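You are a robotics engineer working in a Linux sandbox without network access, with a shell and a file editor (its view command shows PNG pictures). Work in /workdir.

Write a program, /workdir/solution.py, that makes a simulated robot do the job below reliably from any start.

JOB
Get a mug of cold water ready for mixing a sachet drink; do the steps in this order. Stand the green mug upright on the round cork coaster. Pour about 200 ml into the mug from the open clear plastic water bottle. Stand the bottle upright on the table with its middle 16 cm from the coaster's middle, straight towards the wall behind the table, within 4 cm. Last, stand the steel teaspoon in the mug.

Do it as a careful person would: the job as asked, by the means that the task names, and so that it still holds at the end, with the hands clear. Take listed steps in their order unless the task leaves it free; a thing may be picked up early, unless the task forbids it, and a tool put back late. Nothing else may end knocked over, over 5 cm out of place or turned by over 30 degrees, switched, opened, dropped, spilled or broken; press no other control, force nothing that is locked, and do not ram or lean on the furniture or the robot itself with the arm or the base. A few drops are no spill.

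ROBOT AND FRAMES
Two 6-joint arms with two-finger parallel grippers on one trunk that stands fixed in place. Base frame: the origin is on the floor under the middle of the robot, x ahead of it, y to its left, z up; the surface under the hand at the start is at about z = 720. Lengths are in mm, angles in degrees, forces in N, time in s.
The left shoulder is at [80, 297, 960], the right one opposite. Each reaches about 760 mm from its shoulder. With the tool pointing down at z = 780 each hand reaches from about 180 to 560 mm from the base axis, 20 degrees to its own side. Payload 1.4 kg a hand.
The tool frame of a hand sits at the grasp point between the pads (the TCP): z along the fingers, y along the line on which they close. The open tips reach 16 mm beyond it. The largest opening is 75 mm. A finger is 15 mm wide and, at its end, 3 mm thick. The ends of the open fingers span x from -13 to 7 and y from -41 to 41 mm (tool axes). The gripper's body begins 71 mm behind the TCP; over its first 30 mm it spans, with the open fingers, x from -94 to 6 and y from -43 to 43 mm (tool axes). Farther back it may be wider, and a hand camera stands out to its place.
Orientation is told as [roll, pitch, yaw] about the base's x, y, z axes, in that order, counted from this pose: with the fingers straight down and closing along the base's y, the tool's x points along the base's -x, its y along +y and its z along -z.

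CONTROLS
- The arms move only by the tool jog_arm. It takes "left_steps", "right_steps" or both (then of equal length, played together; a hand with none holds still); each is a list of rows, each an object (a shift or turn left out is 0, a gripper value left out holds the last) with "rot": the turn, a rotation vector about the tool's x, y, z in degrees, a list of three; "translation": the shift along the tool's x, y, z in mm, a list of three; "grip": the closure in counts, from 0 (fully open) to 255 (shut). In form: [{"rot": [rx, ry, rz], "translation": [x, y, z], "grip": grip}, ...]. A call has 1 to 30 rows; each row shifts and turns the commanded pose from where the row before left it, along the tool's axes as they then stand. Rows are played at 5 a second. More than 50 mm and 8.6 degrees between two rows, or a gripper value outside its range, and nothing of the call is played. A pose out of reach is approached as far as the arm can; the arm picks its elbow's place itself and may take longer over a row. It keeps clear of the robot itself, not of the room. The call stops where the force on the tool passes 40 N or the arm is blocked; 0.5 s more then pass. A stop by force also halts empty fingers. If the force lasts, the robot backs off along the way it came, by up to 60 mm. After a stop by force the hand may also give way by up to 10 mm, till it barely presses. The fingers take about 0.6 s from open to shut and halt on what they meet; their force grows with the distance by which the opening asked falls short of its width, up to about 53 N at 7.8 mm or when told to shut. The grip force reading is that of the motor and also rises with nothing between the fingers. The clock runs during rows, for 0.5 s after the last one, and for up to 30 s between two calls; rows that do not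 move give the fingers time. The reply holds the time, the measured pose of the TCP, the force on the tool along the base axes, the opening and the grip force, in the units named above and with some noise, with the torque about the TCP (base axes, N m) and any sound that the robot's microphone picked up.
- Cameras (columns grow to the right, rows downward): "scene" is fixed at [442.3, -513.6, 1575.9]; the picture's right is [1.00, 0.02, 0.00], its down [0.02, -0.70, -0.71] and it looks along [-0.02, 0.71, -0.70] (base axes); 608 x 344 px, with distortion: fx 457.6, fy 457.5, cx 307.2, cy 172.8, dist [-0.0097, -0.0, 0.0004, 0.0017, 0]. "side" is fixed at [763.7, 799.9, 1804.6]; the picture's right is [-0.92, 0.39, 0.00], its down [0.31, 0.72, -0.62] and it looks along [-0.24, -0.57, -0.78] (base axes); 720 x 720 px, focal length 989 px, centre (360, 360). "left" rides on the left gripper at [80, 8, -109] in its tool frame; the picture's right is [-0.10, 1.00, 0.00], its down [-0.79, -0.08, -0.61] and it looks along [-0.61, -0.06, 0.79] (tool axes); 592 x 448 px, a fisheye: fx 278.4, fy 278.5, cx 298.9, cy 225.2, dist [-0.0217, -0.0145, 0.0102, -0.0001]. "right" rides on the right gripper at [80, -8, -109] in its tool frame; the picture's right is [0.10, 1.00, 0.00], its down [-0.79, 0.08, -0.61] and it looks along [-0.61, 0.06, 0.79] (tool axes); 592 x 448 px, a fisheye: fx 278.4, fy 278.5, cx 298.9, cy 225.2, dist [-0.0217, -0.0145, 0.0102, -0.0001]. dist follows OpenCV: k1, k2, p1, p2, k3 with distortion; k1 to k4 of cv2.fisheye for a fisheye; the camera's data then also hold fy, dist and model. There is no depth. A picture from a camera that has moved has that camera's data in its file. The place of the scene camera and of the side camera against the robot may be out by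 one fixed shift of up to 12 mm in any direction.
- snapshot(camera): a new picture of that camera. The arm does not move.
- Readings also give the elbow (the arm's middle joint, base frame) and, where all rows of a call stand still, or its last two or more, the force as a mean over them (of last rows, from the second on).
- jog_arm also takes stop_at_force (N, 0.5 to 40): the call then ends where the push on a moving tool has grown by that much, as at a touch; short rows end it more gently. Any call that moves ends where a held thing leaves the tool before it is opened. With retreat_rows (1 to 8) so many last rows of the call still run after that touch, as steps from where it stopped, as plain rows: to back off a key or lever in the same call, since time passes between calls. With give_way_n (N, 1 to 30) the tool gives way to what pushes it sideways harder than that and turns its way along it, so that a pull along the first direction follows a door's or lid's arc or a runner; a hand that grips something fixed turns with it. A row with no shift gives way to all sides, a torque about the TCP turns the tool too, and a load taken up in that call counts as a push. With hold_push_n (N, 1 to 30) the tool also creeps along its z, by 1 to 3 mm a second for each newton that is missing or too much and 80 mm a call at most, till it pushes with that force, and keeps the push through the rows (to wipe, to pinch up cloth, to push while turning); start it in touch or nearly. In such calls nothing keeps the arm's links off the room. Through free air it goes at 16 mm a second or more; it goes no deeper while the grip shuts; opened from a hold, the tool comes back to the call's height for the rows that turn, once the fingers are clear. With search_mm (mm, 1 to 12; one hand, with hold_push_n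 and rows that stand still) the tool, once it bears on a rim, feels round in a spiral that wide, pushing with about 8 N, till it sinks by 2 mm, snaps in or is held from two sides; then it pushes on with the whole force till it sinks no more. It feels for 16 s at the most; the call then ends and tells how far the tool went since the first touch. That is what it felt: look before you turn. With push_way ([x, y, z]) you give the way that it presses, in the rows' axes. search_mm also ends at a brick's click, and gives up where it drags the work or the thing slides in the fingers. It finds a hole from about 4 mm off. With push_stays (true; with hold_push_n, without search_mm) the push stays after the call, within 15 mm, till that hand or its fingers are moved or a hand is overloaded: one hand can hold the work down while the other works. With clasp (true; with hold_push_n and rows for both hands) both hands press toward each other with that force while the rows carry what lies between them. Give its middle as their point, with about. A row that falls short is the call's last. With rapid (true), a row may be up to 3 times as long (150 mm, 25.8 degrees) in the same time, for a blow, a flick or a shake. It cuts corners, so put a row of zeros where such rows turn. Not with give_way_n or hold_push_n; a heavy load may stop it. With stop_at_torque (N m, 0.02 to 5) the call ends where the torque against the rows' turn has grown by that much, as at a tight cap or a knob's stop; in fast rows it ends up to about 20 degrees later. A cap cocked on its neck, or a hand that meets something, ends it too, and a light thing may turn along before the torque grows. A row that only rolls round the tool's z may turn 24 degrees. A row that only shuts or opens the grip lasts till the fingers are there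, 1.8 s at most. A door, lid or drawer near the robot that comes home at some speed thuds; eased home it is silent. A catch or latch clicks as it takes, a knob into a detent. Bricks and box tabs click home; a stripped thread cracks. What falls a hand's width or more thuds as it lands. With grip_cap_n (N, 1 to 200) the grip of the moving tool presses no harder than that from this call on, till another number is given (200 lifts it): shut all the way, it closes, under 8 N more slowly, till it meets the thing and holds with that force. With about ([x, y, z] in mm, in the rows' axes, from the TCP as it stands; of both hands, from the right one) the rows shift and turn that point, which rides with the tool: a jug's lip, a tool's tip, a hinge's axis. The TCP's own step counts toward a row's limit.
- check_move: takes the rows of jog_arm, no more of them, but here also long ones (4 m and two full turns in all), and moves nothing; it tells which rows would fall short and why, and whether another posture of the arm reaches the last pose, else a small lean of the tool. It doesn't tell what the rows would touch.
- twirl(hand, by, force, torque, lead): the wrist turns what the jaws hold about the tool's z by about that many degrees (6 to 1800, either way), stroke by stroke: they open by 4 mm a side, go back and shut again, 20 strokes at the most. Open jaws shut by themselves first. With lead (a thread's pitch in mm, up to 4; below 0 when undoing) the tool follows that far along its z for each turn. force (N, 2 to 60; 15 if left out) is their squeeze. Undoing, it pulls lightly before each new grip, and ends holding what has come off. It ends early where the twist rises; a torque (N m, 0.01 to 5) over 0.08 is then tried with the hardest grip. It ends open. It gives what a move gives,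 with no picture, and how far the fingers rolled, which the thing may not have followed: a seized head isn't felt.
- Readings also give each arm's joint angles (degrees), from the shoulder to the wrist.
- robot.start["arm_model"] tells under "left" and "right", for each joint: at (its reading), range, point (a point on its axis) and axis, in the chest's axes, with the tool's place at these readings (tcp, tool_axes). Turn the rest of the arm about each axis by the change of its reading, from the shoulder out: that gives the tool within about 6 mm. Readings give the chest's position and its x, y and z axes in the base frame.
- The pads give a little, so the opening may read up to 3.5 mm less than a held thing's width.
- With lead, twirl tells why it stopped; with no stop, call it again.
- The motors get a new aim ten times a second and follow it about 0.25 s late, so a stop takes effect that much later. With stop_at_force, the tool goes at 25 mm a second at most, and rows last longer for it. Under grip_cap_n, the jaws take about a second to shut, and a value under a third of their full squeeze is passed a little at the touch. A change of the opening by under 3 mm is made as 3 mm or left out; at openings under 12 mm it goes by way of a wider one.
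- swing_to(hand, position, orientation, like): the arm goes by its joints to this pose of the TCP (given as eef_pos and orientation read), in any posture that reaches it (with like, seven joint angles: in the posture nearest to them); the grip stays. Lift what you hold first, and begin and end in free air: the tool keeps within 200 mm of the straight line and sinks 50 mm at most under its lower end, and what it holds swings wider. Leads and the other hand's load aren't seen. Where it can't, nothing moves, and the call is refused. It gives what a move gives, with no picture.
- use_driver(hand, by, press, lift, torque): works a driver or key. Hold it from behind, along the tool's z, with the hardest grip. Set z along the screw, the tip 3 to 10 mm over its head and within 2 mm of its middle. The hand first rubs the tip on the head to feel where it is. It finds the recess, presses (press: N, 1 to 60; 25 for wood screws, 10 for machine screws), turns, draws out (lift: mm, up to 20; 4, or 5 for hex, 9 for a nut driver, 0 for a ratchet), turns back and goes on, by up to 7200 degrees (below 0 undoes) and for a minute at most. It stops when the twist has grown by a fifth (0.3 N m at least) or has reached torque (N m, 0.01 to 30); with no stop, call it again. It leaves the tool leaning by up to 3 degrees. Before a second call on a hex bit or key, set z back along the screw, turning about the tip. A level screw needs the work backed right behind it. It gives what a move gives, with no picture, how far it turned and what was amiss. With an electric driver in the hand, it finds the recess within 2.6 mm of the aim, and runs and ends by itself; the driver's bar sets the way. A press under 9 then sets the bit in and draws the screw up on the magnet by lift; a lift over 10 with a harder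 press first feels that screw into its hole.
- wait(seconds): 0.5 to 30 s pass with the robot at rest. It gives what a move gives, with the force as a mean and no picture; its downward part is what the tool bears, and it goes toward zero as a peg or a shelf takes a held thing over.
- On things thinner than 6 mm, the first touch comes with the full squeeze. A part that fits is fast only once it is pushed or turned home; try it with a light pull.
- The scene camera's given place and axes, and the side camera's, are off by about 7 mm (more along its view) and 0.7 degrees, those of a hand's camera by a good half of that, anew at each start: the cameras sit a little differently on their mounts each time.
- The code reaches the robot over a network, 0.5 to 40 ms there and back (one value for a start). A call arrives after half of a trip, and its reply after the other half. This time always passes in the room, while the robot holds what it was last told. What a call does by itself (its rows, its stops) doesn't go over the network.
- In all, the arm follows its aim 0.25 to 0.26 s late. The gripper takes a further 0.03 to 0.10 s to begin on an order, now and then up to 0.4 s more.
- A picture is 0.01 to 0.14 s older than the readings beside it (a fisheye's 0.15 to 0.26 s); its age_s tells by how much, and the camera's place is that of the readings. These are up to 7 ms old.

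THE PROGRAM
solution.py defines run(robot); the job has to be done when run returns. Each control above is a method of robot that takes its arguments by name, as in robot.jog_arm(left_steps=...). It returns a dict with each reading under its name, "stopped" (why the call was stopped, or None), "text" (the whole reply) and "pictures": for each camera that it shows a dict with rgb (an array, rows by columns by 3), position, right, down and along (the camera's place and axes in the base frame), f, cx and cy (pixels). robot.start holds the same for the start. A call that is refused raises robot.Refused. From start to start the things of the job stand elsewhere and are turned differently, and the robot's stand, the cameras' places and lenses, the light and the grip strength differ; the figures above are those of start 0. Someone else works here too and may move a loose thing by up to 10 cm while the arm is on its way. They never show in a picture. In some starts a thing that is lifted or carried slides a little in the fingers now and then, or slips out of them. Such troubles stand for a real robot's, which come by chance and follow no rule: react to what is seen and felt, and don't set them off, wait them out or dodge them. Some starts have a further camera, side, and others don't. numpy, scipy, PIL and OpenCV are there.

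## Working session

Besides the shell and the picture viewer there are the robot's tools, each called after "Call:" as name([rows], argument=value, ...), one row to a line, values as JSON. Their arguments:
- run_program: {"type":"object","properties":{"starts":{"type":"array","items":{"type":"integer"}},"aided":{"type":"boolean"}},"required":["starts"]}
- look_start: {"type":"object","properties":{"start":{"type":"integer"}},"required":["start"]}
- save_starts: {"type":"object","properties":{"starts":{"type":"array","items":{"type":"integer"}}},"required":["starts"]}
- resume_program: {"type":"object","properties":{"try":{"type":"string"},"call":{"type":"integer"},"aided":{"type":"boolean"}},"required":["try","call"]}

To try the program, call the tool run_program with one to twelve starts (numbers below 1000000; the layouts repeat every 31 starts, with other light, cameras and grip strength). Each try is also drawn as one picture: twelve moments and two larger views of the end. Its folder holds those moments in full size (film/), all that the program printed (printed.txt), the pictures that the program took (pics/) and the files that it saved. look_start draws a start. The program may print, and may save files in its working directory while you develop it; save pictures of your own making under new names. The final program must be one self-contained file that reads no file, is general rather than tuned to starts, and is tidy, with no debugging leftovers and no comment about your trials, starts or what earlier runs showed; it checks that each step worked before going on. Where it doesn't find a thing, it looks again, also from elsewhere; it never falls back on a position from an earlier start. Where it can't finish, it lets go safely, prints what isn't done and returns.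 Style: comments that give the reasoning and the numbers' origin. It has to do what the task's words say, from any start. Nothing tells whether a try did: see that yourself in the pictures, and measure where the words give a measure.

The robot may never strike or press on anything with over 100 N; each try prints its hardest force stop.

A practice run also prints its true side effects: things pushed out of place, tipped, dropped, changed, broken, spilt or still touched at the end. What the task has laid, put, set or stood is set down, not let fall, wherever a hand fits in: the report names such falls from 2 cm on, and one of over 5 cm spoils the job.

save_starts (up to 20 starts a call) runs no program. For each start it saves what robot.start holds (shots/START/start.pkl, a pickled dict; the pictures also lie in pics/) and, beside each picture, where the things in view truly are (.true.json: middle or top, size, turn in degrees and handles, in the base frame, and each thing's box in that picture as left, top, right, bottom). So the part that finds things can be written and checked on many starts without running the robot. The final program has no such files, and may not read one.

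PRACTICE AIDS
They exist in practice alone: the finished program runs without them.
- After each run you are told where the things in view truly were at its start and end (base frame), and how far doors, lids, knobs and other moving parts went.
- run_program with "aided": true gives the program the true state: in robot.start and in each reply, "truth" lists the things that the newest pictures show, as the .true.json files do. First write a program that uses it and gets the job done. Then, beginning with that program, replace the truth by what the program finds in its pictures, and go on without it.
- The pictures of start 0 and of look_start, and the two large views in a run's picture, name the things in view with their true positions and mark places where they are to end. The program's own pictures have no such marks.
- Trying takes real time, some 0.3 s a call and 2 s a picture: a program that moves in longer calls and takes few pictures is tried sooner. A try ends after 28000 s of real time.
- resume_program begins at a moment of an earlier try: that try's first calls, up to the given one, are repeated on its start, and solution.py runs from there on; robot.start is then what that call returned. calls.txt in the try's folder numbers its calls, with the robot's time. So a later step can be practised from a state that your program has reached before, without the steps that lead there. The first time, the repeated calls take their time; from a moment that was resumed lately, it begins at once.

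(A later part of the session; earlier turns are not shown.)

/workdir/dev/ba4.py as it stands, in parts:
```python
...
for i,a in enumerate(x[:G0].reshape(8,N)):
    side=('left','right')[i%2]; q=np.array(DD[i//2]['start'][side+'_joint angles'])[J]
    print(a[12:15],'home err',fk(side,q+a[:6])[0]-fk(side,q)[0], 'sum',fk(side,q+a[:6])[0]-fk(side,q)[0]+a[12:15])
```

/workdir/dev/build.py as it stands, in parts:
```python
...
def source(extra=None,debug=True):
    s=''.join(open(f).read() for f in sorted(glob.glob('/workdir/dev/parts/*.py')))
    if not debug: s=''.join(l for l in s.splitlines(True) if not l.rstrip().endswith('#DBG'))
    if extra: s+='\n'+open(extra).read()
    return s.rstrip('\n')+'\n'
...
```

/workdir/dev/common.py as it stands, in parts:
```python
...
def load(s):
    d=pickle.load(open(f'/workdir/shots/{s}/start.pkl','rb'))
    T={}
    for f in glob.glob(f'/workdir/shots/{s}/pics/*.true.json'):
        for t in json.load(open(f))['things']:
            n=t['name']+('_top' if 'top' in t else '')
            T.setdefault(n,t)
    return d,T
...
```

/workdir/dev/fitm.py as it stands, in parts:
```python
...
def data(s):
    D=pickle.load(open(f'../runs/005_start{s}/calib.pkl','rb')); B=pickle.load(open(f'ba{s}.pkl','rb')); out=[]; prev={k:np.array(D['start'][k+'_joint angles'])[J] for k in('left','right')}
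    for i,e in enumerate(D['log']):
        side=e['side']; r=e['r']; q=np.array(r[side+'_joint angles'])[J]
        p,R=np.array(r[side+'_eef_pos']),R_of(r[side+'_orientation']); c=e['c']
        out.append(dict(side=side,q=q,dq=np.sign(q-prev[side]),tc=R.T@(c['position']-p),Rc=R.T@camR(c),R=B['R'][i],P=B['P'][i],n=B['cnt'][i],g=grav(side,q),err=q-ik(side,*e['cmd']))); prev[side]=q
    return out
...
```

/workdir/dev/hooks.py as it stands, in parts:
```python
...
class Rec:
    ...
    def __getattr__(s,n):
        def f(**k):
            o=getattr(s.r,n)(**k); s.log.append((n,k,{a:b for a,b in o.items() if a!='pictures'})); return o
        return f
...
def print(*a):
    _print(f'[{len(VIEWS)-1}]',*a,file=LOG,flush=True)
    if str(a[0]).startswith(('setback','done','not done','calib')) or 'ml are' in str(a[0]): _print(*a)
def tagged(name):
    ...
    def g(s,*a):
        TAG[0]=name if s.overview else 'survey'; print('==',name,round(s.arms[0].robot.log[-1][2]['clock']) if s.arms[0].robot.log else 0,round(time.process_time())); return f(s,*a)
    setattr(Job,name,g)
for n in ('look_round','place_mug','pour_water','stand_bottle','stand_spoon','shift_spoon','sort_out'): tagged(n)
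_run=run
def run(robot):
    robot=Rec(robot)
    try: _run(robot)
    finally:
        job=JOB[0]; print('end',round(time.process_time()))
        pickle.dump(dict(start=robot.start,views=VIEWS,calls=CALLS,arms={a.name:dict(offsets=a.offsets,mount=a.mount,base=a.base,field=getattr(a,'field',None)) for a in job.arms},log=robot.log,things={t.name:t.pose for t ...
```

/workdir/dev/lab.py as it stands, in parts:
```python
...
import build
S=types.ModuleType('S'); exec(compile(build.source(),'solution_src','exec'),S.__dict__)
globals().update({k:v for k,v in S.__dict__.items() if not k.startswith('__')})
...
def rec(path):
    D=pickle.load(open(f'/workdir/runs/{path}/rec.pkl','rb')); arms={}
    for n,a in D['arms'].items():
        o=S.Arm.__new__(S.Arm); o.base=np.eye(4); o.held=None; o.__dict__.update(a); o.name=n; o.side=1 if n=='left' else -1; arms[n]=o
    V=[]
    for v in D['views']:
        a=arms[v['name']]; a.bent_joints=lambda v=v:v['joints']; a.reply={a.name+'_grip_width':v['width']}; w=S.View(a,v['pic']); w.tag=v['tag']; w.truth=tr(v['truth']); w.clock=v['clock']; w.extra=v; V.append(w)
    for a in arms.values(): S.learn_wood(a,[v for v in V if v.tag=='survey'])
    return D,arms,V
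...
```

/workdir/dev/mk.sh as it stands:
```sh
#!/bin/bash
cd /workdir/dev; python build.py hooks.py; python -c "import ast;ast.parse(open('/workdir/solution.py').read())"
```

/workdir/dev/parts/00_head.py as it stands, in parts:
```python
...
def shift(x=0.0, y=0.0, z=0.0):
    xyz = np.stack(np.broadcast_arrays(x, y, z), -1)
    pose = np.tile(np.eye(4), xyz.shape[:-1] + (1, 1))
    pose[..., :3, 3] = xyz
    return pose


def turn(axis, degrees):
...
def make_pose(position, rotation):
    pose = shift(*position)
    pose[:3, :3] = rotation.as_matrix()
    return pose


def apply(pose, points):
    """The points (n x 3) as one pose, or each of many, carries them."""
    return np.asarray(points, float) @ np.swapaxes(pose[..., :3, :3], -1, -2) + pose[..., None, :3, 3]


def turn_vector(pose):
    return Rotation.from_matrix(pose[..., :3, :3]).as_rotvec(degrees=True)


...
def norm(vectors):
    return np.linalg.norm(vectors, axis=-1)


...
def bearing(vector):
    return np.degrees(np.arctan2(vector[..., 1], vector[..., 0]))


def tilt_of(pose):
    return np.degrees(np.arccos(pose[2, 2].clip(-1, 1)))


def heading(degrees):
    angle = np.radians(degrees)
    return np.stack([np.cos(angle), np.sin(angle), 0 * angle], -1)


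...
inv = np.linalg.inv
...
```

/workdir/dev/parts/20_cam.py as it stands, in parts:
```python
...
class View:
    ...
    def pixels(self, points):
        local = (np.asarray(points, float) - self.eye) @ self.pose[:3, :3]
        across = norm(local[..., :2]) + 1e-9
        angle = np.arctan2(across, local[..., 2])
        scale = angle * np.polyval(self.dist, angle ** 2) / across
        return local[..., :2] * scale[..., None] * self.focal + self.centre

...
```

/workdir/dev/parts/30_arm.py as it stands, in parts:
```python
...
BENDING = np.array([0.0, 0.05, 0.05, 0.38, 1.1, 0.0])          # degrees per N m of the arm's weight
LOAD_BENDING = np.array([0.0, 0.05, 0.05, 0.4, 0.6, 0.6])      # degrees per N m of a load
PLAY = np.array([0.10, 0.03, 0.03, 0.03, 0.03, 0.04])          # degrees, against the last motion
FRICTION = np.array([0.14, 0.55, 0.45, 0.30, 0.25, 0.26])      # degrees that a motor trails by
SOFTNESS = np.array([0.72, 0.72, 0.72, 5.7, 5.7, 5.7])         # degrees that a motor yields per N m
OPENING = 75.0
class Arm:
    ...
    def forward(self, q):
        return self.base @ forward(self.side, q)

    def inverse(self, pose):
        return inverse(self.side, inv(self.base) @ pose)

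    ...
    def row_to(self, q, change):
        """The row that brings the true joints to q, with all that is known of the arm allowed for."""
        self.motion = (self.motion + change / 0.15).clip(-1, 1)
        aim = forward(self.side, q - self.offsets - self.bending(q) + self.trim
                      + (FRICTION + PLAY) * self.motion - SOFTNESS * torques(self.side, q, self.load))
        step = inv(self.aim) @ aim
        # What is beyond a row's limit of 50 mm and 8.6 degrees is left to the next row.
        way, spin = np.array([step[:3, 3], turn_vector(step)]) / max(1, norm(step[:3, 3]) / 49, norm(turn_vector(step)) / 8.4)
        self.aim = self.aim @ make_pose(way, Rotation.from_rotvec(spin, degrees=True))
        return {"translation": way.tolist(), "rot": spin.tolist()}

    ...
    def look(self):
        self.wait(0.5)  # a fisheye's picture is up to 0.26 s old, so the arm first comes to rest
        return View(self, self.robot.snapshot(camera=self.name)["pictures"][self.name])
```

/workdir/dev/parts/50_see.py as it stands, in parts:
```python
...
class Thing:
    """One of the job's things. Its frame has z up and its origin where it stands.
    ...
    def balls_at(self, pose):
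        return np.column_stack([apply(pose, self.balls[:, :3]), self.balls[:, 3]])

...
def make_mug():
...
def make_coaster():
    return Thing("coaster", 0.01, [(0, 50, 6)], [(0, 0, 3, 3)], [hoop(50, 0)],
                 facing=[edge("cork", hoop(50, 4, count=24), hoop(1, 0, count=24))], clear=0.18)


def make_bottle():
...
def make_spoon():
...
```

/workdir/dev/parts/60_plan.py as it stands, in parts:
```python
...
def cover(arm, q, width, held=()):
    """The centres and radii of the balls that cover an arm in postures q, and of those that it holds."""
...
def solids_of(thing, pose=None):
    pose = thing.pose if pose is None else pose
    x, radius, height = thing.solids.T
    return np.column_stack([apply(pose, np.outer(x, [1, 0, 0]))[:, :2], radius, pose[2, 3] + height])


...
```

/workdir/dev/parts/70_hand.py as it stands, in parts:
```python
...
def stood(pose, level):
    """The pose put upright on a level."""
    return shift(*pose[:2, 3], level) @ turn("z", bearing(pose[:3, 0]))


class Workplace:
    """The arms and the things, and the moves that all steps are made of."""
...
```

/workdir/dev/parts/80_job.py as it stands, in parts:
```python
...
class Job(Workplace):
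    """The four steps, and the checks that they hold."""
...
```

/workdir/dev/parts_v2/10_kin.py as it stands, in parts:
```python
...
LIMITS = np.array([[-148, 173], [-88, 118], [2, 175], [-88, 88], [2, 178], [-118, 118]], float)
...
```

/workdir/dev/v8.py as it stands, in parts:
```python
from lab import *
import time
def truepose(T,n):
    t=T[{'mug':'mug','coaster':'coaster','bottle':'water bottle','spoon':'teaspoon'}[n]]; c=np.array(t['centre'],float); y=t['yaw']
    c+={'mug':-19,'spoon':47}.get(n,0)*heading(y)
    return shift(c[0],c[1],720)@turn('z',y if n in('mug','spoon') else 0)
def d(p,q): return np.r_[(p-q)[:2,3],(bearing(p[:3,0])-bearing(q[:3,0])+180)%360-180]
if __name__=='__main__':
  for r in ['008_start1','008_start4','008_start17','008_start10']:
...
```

```bash
cd /workdir/dev; sed -i "s/round(s.arms\[0\].robot.log\[-1\]\[2\]\['clock'\]) if s.arms\[0\].robot.log else 0/round(max(a.reply['clock'] for a in s.arms))/" hooks.py; cat common.py; cat > mock.py <<'E'
"""Kinematic stand-in for the robot: tests logic and planning only."""
import sys,types,time,warnings,numpy as np,build,traceback
from common import load
from v8 import truepose
warnings.simplefilter('error')
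def trial(k,trouble=None,seed=0,verbose=False,hooks=False):
    S=types.ModuleType('S'); out=[]
    S.__dict__['print']=(lambda *a:(out.append(' '.join(map(str,a))),print(*a) if verbose else 0))
    exec(compile(build.source('hooks.py' if hooks else None),'solution_src','exec'),S.__dict__)
    np.set_printoptions(precision=1,suppress=True)
    for n in('BENDING','LOAD_BENDING','PLAY','FRICTION','SOFTNESS'): getattr(S,n)[:]=0
    rng=np.random.default_rng(seed+k); d,T=load(k); shift,turn,inv,norm=S.shift,S.turn,S.inv,S.norm
    P={n:truepose(T,n) for n in('coaster','mug','bottle','spoon')}; W=dict(water=0,bottle=rng.uniform(330,430),clock=0,pics=0,fired=False,phase='')
    TH=dict(mug=S.make_mug(),coaster=S.make_coaster(),bottle=S.make_bottle(),spoon=S.make_spoon())
    clutter={n:(t['centre'][0],t['centre'][1],max(t['size'][:2])/2,t['foot_top_z'][1]) for n,t in T.items() if 'centre' in t and 'size' in t and 'foot_top_z' in t and n not in('mug','coaster','water bottle','teaspoon') and 'kettle ' not in n}
    worst={}
    def water_left(tilt):
        z=np.arange(3.5,213); r=np.interp(z,[137,190],[31.5,11.5]); l=(((213-z)/np.tan(np.radians(max(tilt,1)))-11.5)/r).clip(-1,1)
        return (r**2*(np.arccos(-l)+l*np.sqrt(1-l**2))).sum()/1000
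    class A:
        def __init__(s,n): s.name=n; s.side=1 if n=='left' else -1; s.q=np.array(d[n+'_joint angles'])[S.JOINTS]; s.aim=S.forward(s.side,s.q); s.w=75.; s.held=None; s.base=np.eye(4)
    class R:
        class Refused(Exception): pass
        def __init__(s): s.a={n:A(n) for n in('left','right')}; s.start=s.read(); s.start['pictures']=d['pictures']
        def read(s,stopped=None):
            o=dict(stopped=stopped,clock=W['clock'])
            for n,a in s.a.items():
                p=S.forward(a.side,a.q)
                with warnings.catch_warnings():
                    warnings.simplefilter('ignore'); e=S.Rotation.from_matrix((p@S.DOWN)[:3,:3]).as_euler('xyz',degrees=True)
                o.update({n+'_eef_pos':p[:3,3],n+'_orientation':e,n+'_joint angles':np.insert(a.q,2,0),n+'_grip_width':a.w,n+'_contact_force':[0,0,0],n+'_finger_force':0})
            return o
        def wait(s,seconds): W['clock']+=seconds; return s.read()
        def snapshot(s,camera): W['pics']+=1; return dict(pictures={camera:d['pictures'][camera]})
        def jog_arm(s,left_steps=None,right_steps=None,grip_cap_n=None):
            a=s.a['left' if left_steps else 'right']; b=s.a['right' if left_steps else 'left']; rows=left_steps or right_steps; assert 1<=len(rows)<=30; W['clock']+=0.5+len(rows)/5
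            for r in rows:
                if 'grip' in r:
                    w=75*(1-r['grip']/255); p=S.forward(a.side,a.q)
                    if w<1:
                        a.w=0
                        for n,pt,tol,wd in(('mug',(0,0,85),45,7),('bottle',(0,0,100),15,57),('spoon',(-68,0,10),28,6)):
                            if norm(S.apply(P[n],[pt])[0]-p[:3,3])<tol: a.held=n; a.rel=inv(p)@P[n]; a.w=wd; a.rows=0
                    else:
                        a.w=w
                        if a.held and not(a.held=='spoon' and S.tilt_of(P['spoon'])>45): settle(a.held)
                        a.held=None
                    continue
                assert norm(np.array(r['translation']))<=50 and norm(np.array(r['rot']))<=8.6
                a.aim=a.aim@S.make_pose(r['translation'],S.Rotation.from_rotvec(r['rot'],degrees=True)); q=S.inverse(a.side,a.aim)
                assert np.isfinite(q).all(); a.q=q.clip(*S.LIMITS.T); p=S.forward(a.side,a.q)
                if a.held:
                    P[a.held]=p@a.rel; a.rows+=1
                    if trouble==('slip',a.held) and not W['fired'] and a.rows>rng.integers(6,25):
                        W['fired']=True; settle(a.held); a.held=None; a.w=0; a.aim=p; return s.read('left the tool')
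                    if trouble==('slide',a.held) and not W['fired'] and a.rows>rng.integers(6,60): W['fired']=True; a.rel=shift(4,0,0)@turn('y',-12)@a.rel
                    if a.held=='bottle':
                        flow=max(0,W['bottle']-water_left(S.tilt_of(P['bottle']))); W['bottle']-=flow; W['water']+=flow
                        if flow: worst['lip']=min(worst.get('lip',99),35-norm((S.apply(P['bottle'],[(0,0,213)])[0]-P['mug'][:3,3])[:2]))
                if trouble and trouble[0]=='move' and not W['fired'] and p[2,3]<980 and norm(p[:3,3]-P[trouble[1]][:3,3]-[0,0,80])<230 and W['phase']==trouble[2]:
                    n=trouble[1]
                    for _ in range(200):
                        new=shift(*(rng.uniform(40,100)*S.heading(rng.uniform(0,360))))@P[n]; ms=S.solids_of(TH[n],new)
                        os=[x for m in P if m!=n and m!=a.held for x in S.solids_of(TH[m],P[m])]+list(clutter.values())
                        if new[0,3]>290 and min(norm(np.subtract(x[:2],y[:2]))-x[2]-y[2] for x in ms for y in os)>20: P[n]=new; W['fired']=True; break
                held=TH[a.held].balls_at(a.rel) if a.held else ()
                c,rad=S.cover(a,a.q,a.w,held)
                sol={n:S.solids_of(TH[n],P[n]) for n in P if n not in(a.held,b.held) and n!=W['phase'] and not(W['phase']=='spoon' and n=='mug') and not(n=='coaster' and W['phase']=='mug') and S.tilt_of(P[n])<45}
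                sol.update({n:[x] for n,x in clutter.items()})
                for n,xs in sol.items():
                    for x,y,rr,top in xs:
                        g=(np.hypot((np.hypot(c[:,0]-x,c[:,1]-y)-rr).clip(0),(c[:,2]-top).clip(0))-rad).min(); key=W['phase']+':'+n; worst[key]=min(worst.get(key,999),g)
                c2,r2=S.cover(b,b.q,b.w,TH[b.held].balls_at(b.rel) if b.held else ()); worst['arms']=min(worst.get('arms',999),(S.cdist(c,c2)-r2-rad[:,None]).min())
            return s.read()
    def settle(n): P[n]=S.stood(P[n],720+6*(n=='mug' and norm((P[n]-P['coaster'])[:2,3])<50))
    def search(th,views,xs,ys,level):
        p=P[th.name]; seen=any(norm(v.pixels(p[:3,3]+th.middle)-v.centre)<270 and 0<v.pixels(p[:3,3]+th.middle)[1]<448 for v in views)
        ok=seen and xs[0]-8<p[0,3]<xs[-1]+8 and ys[0]-8<p[1,3]<ys[-1]+8
        return (S.stood(p,level) if th.fixed else shift(*p[:2,3],level)) if ok else shift(xs[0],ys[0],level),0.7*ok
    S.Thing.search=search; S.calibrate=lambda a,v:0; S.learn_wood=lambda a,v:0
    S.wall_blueness=lambda v,p:np.zeros(3); S.water_shown=lambda b:W['water']*(W['water']>20)
    P0=dict(P)
    def bare(views,pts):
        os=[x for m in P0 for x in S.solids_of(TH[m],P0[m])]+list(clutter.values())
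        return np.min([norm(pts[...,:2]-x[:2])-x[2] for x in os],0)>0
    S.is_bare=bare
    def slide(job,arm):
        arm.look(); a=robot.a[arm.name]
        if a.held:
            rel=a.rel if arm.held.fixed else a.rel@turn('z',S.bearing((inv(a.rel)@arm.in_hand)[:3,0]))
            if norm(S.turn_vector(inv(rel)@arm.in_hand))>3: arm.in_hand=rel
    S.Workplace.follow_slide=slide
    if hasattr(S.Job,'spoon_shows'): S.Job.spoon_shows=lambda s,*a:norm((P['spoon']-P['mug'])[:2,3])<35
    if hasattr(S.Job,'sight_spoon'): S.Job.sight_spoon=lambda s,*a:None
    for n,ph in(('place_mug','mug'),('pour_water','bottle'),('stand_bottle','bottle'),('stand_spoon','spoon')):
        def wrap(f,ph):
            @S.functools.wraps(f)
            def g(s): W['phase']=ph; return f(s)
            return g
        setattr(S.Job,n,wrap(getattr(S.Job,n),ph))
    robot=R(); t=time.process_time()
    try: S.run(robot)
    except Exception: traceback.print_exc()
    res=(round(norm((P['mug']-P['coaster'])[:2,3])),round(W['water']),round(norm((P['bottle']-P['coaster'])[:2,3]-[160,0])),round(norm((P['spoon']-P['mug'])[:2,3])))
    good=res[0]<15 and 180<res[1]<225 and res[2]<30 and res[3]<35
    print(k,'ok ' if good else 'BAD',res,'t',round(W['clock']),'pics',W['pics'],'cpu',round(time.process_time()-t),'fired'*W['fired'],{a:round(b) for a,b in worst.items() if b<(22 if a=='arms' else 10)},[o[9:60] for o in out if o.startswith('setback')][:4],flush=True)
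if __name__=='__main__':
    for k in eval(sys.argv[1]): trial(k,eval(sys.argv[2]) if len(sys.argv)>2 else None,verbose='-v' in sys.argv,hooks='-h' in sys.argv)
E
sed -i 's/^from lab import \*$/from lab import */' v8.py; time python mock.py "[0]" None -h -v 2>&1 | tail -30; tail -70 log.txt | cut -c1-100
```

```text
import pickle, json, glob, os, numpy as np, cv2
def load(s):
    d=pickle.load(open(f'/workdir/shots/{s}/start.pkl','rb'))
    T={}
    for f in glob.glob(f'/workdir/shots/{s}/pics/*.true.json'):
        for t in json.load(open(f))['things']:
            n=t['name']+('_top' if 'top' in t else '')
            T.setdefault(n,t)
    return d,T
def starts():
    return sorted(int(x) for x in os.listdir('/workdir/shots'))
Exception ignored in: <_io.FileIO name='/workdir/shots/0/pics/000_right.true.json' mode='rb' closefd=True>
Traceback (most recent call last):
  File "/workdir/dev/common.py", line 6, in load
    for t in json.load(open(f))['things']:
ResourceWarning: unclosed file <_io.TextIOWrapper name='/workdir/shots/0/pics/000_right.true.json' mode='r' encoding='UTF-8'>
Exception ignored in: <_io.FileIO name='/workdir/shots/0/pics/000_left.true.json' mode='rb' closefd=True>
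Traceback (most recent call last):
  File "/workdir/dev/common.py", line 6, in load
    for t in json.load(open(f))['things']:
ResourceWarning: unclosed file <_io.TextIOWrapper name='/workdir/shots/0/pics/000_left.true.json' mode='r' encoding='UTF-8'>
Traceback (most recent call last):
  File "solution_src", line 1483, in run
  File "solution_src", line 1438, in run
  File "solution_src", line 1230, in work
  File "solution_src", line 1477, in g
  File "solution_src", line 1471, in print
TypeError: trial.<locals>.<lambda>() got an unexpected keyword argument 'file'

During handling of the above exception, another exception occurred:

Traceback (most recent call last):
  File "/workdir/dev/mock.py", line 102, in trial
    try: S.run(robot)
         ~~~~~^^^^^^^
  File "solution_src", line 1485, in run
  File "solution_src", line 1471, in print
TypeError: trial.<locals>.<lambda>() got an unexpected keyword argument 'file'
0 BAD (149, 0, 244, 245) t 0 pics 0 cpu 0  {} []
Exception ignored in: <_io.FileIO name='log.txt' mode='wb' closefd=True>
ResourceWarning: unclosed file <_io.FileIO name='log.txt' mode='wb' closefd=True>
real	0m0.546s
user	0m0.635s
sys	0m0.083s
```

```bash
cd /workdir/dev && ls && wc -l parts/* && cat mock.py && cat hooks.py && cat mk.sh build.py
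```

```text
ba.py
ba1.pkl
ba10.pkl
ba2.py
ba3.pkl
ba3.py
ba4.pkl
ba4.py
build.py
common.py
design.py
design2.py
f1.py
f2.py
f3.py
fitm.py
g1.py
hooks.py
kin.py
lab.py
log.txt
m_left.png
m_scene.png
m_side.png
mk.sh
mk_calib.py
mock.py
o.png
o2.png
parts
parts_v1
parts_v2
r1.py
s1.py
t1.py
v1.py
v10.py
v11.py
v12.py
v13.py
v14.py
v15.py
v16.py
v17.py
v18.py
v19.py
v2.py
v20.py
v21.py
v3.py
v4.py
v5.py
v6.py
v7.py
v8.py
v9.py
w1.py
w2.py
w3.py
x1.py
x2.py
x3.py
x4.py
  105 parts/00_head.py
   60 parts/10_kin.py
   89 parts/20_cam.py
  164 parts/30_arm.py
  142 parts/40_calib.py
  189 parts/50_see.py
   26 parts/55_water.py
  107 parts/60_plan.py
  277 parts/70_hand.py
  287 parts/80_job.py
 1446 total
"""Kinematic stand-in for the robot: tests logic and planning only."""
import sys,types,time,warnings,numpy as np,build,traceback
from common import load
from v8 import truepose
warnings.simplefilter('error')
def trial(k,trouble=None,seed=0,verbose=False,hooks=False):
    S=types.ModuleType('S'); out=[]
    S.__dict__['print']=(lambda *a:(out.append(' '.join(map(str,a))),print(*a) if verbose else 0))
    exec(compile(build.source('hooks.py' if hooks else None),'solution_src','exec'),S.__dict__)
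    np.set_printoptions(precision=1,suppress=True)
    for n in('BENDING','LOAD_BENDING','PLAY','FRICTION','SOFTNESS'): getattr(S,n)[:]=0
    rng=np.random.default_rng(seed+k); d,T=load(k); shift,turn,inv,norm=S.shift,S.turn,S.inv,S.norm
    P={n:truepose(T,n) for n in('coaster','mug','bottle','spoon')}; W=dict(water=0,bottle=rng.uniform(330,430),clock=0,pics=0,fired=False,phase='')
    TH=dict(mug=S.make_mug(),coaster=S.make_coaster(),bottle=S.make_bottle(),spoon=S.make_spoon())
    clutter={n:(t['centre'][0],t['centre'][1],max(t['size'][:2])/2,t['foot_top_z'][1]) for n,t in T.items() if 'centre' in t and 'size' in t and 'foot_top_z' in t and n not in('mug','coaster','water bottle','teaspoon') and 'kettle ' not in n}
    worst={}
    def water_left(tilt):
        z=np.arange(3.5,213); r=np.interp(z,[137,190],[31.5,11.5]); l=(((213-z)/np.tan(np.radians(max(tilt,1)))-11.5)/r).clip(-1,1)
        return (r**2*(np.arccos(-l)+l*np.sqrt(1-l**2))).sum()/1000
    class A:
        def __init__(s,n): s.name=n; s.side=1 if n=='left' else -1; s.q=np.array(d[n+'_joint angles'])[S.JOINTS]; s.aim=S.forward(s.side,s.q); s.w=75.; s.held=None; s.base=np.eye(4)
    class R:
        class Refused(Exception): pass
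        def __init__(s): s.a={n:A(n) for n in('left','right')}; s.start=s.read(); s.start['pictures']=d['pictures']
        def read(s,stopped=None):
            o=dict(stopped=stopped,clock=W['clock'])
            for n,a in s.a.items():
                p=S.forward(a.side,a.q)
                with warnings.catch_warnings():
                    warnings.simplefilter('ignore'); e=S.Rotation.from_matrix((p@S.DOWN)[:3,:3]).as_euler('xyz',degrees=True)
                o.update({n+'_eef_pos':p[:3,3],n+'_orientation':e,n+'_joint angles':np.insert(a.q,2,0),n+'_grip_width':a.w,n+'_contact_force':[0,0,0],n+'_finger_force':0})
            return o
        def wait(s,seconds): W['clock']+=seconds; return s.read()
        def snapshot(s,camera): W['pics']+=1; return dict(pictures={camera:d['pictures'][camera]})
        def jog_arm(s,left_steps=None,right_steps=None,grip_cap_n=None):
            a=s.a['left' if left_steps else 'right']; b=s.a['right' if left_steps else 'left']; rows=left_steps or right_steps; assert 1<=len(rows)<=30; W['clock']+=0.5+len(rows)/5
            for r in rows:
                if 'grip' in r:
                    w=75*(1-r['grip']/255); p=S.forward(a.side,a.q)
                    if w<1:
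                        a.w=0
                        for n,pt,tol,wd in(('mug',(0,0,85),45,7),('bottle',(0,0,100),15,57),('spoon',(-68,0,10),28,6)):
                            if norm(S.apply(P[n],[pt])[0]-p[:3,3])<tol: a.held=n; a.rel=inv(p)@P[n]; a.w=wd; a.rows=0
                    else:
                        a.w=w
                        if a.held and not(a.held=='spoon' and S.tilt_of(P['spoon'])>45): settle(a.held)
                        a.held=None
                    continue
                assert norm(np.array(r['translation']))<=50 and norm(np.array(r['rot']))<=8.6
                a.aim=a.aim@S.make_pose(r['translation'],S.Rotation.from_rotvec(r['rot'],degrees=True)); q=S.inverse(a.side,a.aim)
                assert np.isfinite(q).all(); a.q=q.clip(*S.LIMITS.T); p=S.forward(a.side,a.q)
                if a.held:
                    P[a.held]=p@a.rel; a.rows+=1
                    if trouble==('slip',a.held) and not W['fired'] and a.rows>rng.integers(6,25):
                        W['fired']=True; settle(a.held); a.held=None; a.w=0; a.aim=p; return s.read('left the tool')
                    if trouble==('slide',a.held) and not W['fired'] and a.rows>rng.integers(6,60): W['fired']=True; a.rel=shift(4,0,0)@turn('y',-12)@a.rel
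                    if a.held=='bottle':
                        flow=max(0,W['bottle']-water_left(S.tilt_of(P['bottle']))); W['bottle']-=flow; W['water']+=flow
                        if flow: worst['lip']=min(worst.get('lip',99),35-norm((S.apply(P['bottle'],[(0,0,213)])[0]-P['mug'][:3,3])[:2]))
                if trouble and trouble[0]=='move' and not W['fired'] and p[2,3]<980 and norm(p[:3,3]-P[trouble[1]][:3,3]-[0,0,80])<230 and W['phase']==trouble[2]:
                    n=trouble[1]
                    for _ in range(200):
                        new=shift(*(rng.uniform(40,100)*S.heading(rng.uniform(0,360))))@P[n]; ms=S.solids_of(TH[n],new)
                        os=[x for m in P if m!=n and m!=a.held for x in S.solids_of(TH[m],P[m])]+list(clutter.values())
                        if new[0,3]>290 and min(norm(np.subtract(x[:2],y[:2]))-x[2]-y[2] for x in ms for y in os)>20: P[n]=new; W['fired']=True; break
                held=TH[a.held].balls_at(a.rel) if a.held else ()
                c,rad=S.cover(a,a.q,a.w,held)
                sol={n:S.solids_of(TH[n],P[n]) for n in P if n not in(a.held,b.held) and n!=W['phase'] and not(W['phase']=='spoon' and n=='mug') and not(n=='coaster' and W['phase']=='mug') and S.tilt_of(P[n])<45}
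                sol.update({n:[x] for n,x in clutter.items()})
                for n,xs in sol.items():
                    for x,y,rr,top in xs:
                        g=(np.hypot((np.hypot(c[:,0]-x,c[:,1]-y)-rr).clip(0),(c[:,2]-top).clip(0))-rad).min(); key=W['phase']+':'+n; worst[key]=min(worst.get(key,999),g)
                c2,r2=S.cover(b,b.q,b.w,TH[b.held].balls_at(b.rel) if b.held else ()); worst['arms']=min(worst.get('arms',999),(S.cdist(c,c2)-r2-rad[:,None]).min())
            return s.read()
    def settle(n): P[n]=S.stood(P[n],720+6*(n=='mug' and norm((P[n]-P['coaster'])[:2,3])<50))
    def search(th,views,xs,ys,level):
        p=P[th.name]; seen=any(norm(v.pixels(p[:3,3]+th.middle)-v.centre)<270 and 0<v.pixels(p[:3,3]+th.middle)[1]<448 for v in views)
        ok=seen and xs[0]-8<p[0,3]<xs[-1]+8 and ys[0]-8<p[1,3]<ys[-1]+8
        return (S.stood(p,level) if th.fixed else shift(*p[:2,3],level)) if ok else shift(xs[0],ys[0],level),0.7*ok
    S.Thing.search=search; S.calibrate=lambda a,v:0; S.learn_wood=lambda a,v:0
    S.wall_blueness=lambda v,p:np.zeros(3); S.water_shown=lambda b:W['water']*(W['water']>20)
    P0=dict(P)
    def bare(views,pts):
        os=[x for m in P0 for x in S.solids_of(TH[m],P0[m])]+list(clutter.values())
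        return np.min([norm(pts[...,:2]-x[:2])-x[2] for x in os],0)>0
    S.is_bare=bare
    def slide(job,arm):
        arm.look(); a=robot.a[arm.name]
        if a.held:
            rel=a.rel if arm.held.fixed else a.rel@turn('z',S.bearing((inv(a.rel)@arm.in_hand)[:3,0]))
            if norm(S.turn_vector(inv(rel)@arm.in_hand))>3: arm.in_hand=rel
    S.Workplace.follow_slide=slide
    if hasattr(S.Job,'spoon_shows'): S.Job.spoon_shows=lambda s,*a:norm((P['spoon']-P['mug'])[:2,3])<35
    if hasattr(S.Job,'sight_spoon'): S.Job.sight_spoon=lambda s,*a:None
    for n,ph in(('place_mug','mug'),('pour_water','bottle'),('stand_bottle','bottle'),('stand_spoon','spoon')):
        def wrap(f,ph):
            @S.functools.wraps(f)
            def g(s): W['phase']=ph; return f(s)
            return g
        setattr(S.Job,n,wrap(getattr(S.Job,n),ph))
    robot=R(); t=time.process_time()
    try: S.run(robot)
    except Exception: traceback.print_exc()
    res=(round(norm((P['mug']-P['coaster'])[:2,3])),round(W['water']),round(norm((P['bottle']-P['coaster'])[:2,3]-[160,0])),round(norm((P['spoon']-P['mug'])[:2,3])))
    good=res[0]<15 and 180<res[1]<225 and res[2]<30 and res[3]<35
    print(k,'ok ' if good else 'BAD',res,'t',round(W['clock']),'pics',W['pics'],'cpu',round(time.process_time()-t),'fired'*W['fired'],{a:round(b) for a,b in worst.items() if b<(22 if a=='arms' else 10)},[o[9:60] for o in out if o.startswith('setback')][:4],flush=True)
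if __name__=='__main__':
    for k in eval(sys.argv[1]): trial(k,eval(sys.argv[2]) if len(sys.argv)>2 else None,verbose='-v' in sys.argv,hooks='-h' in sys.argv)
import pickle, time
class Rec:
    def __init__(s,robot): s.r=robot; s.log=[]; s.Refused=robot.Refused; s.start=robot.start
    def __getattr__(s,n):
        def f(**k):
            o=getattr(s.r,n)(**k); s.log.append((n,k,{a:b for a,b in o.items() if a!='pictures'})); return o
        return f
VIEWS=[]; TAG=['survey']; JOB=[]; CALLS=[]
_vi=View.__init__
def _vi2(s,arm,pic):
    _vi(s,arm,pic); VIEWS.append(dict(name=arm.name,joints=s.joints,pic=pic,tag=TAG[0],width=arm.width,truth=arm.robot.log[-1][2].get('truth'),clock=arm.reply['clock'],held=arm.held and arm.held.name,in_hand=arm.in_hand,things={t.name:t.pose for t in JOB[0].things},other=(arm.other.held and arm.other.held.name,arm.other.pose@arm.other.in_hand)))
View.__init__=_vi2
np.set_printoptions(precision=1,suppress=True,linewidth=200)
_ac=Arm.call
def _ac2(s,rows,**k):
    try: _ac(s,rows,**k)
    finally: CALLS.append(dict(name=s.name,aim=inverse(s.side,s.aim),read=s.read('joint angles')[JOINTS],motion=s.motion.copy(),tau=torques(s.side,s.joints,s.load),trim=s.trim.copy(),n=len(rows),tag=TAG[0],held=s.held and s.held.name,pose=s.pose,in_hand=s.in_hand,force=s.read('contact_force'),stopped=s.reply['stopped'],clock=s.reply['clock'],width=s.width))
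Arm.call=_ac2
_ji=Job.__init__
def _ji2(s,r): _ji(s,r); JOB.append(s)
Job.__init__=_ji2
LOG=open('log.txt','w'); _print=print
def print(*a):
    _print(f'[{len(VIEWS)-1}]',*a,file=LOG,flush=True)
    if str(a[0]).startswith(('setback','done','not done','calib')) or 'ml are' in str(a[0]): _print(*a)
def tagged(name):
    f=getattr(Job,name)
    @functools.wraps(f)
    def g(s,*a):
        TAG[0]=name if s.overview else 'survey'; print('==',name,round(max(a.reply['clock'] for a in s.arms)),round(time.process_time())); return f(s,*a)
    setattr(Job,name,g)
for n in ('look_round','place_mug','pour_water','stand_bottle','stand_spoon','shift_spoon','sort_out'): tagged(n)
_run=run
def run(robot):
    robot=Rec(robot)
    try: _run(robot)
    finally:
        job=JOB[0]; print('end',round(time.process_time()))
        pickle.dump(dict(start=robot.start,views=VIEWS,calls=CALLS,arms={a.name:dict(offsets=a.offsets,mount=a.mount,base=a.base,field=getattr(a,'field',None)) for a in job.arms},log=robot.log,things={t.name:t.pose for t in job.things}),open('rec.pkl','wb'))
#!/bin/bash
cd /workdir/dev; python build.py hooks.py; python -c "import ast;ast.parse(open('/workdir/solution.py').read())"
import glob,sys
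def source(extra=None,debug=True):
    s=''.join(open(f).read() for f in sorted(glob.glob('/workdir/dev/parts/*.py')))
    if not debug: s=''.join(l for l in s.splitlines(True) if not l.rstrip().endswith('#DBG'))
    if extra: s+='\n'+open(extra).read()
    return s.rstrip('\n')+'\n'
if __name__=='__main__':
    open('/workdir/solution.py','w').write(source(sys.argv[1]) if len(sys.argv)>1 else source(debug=False))
```

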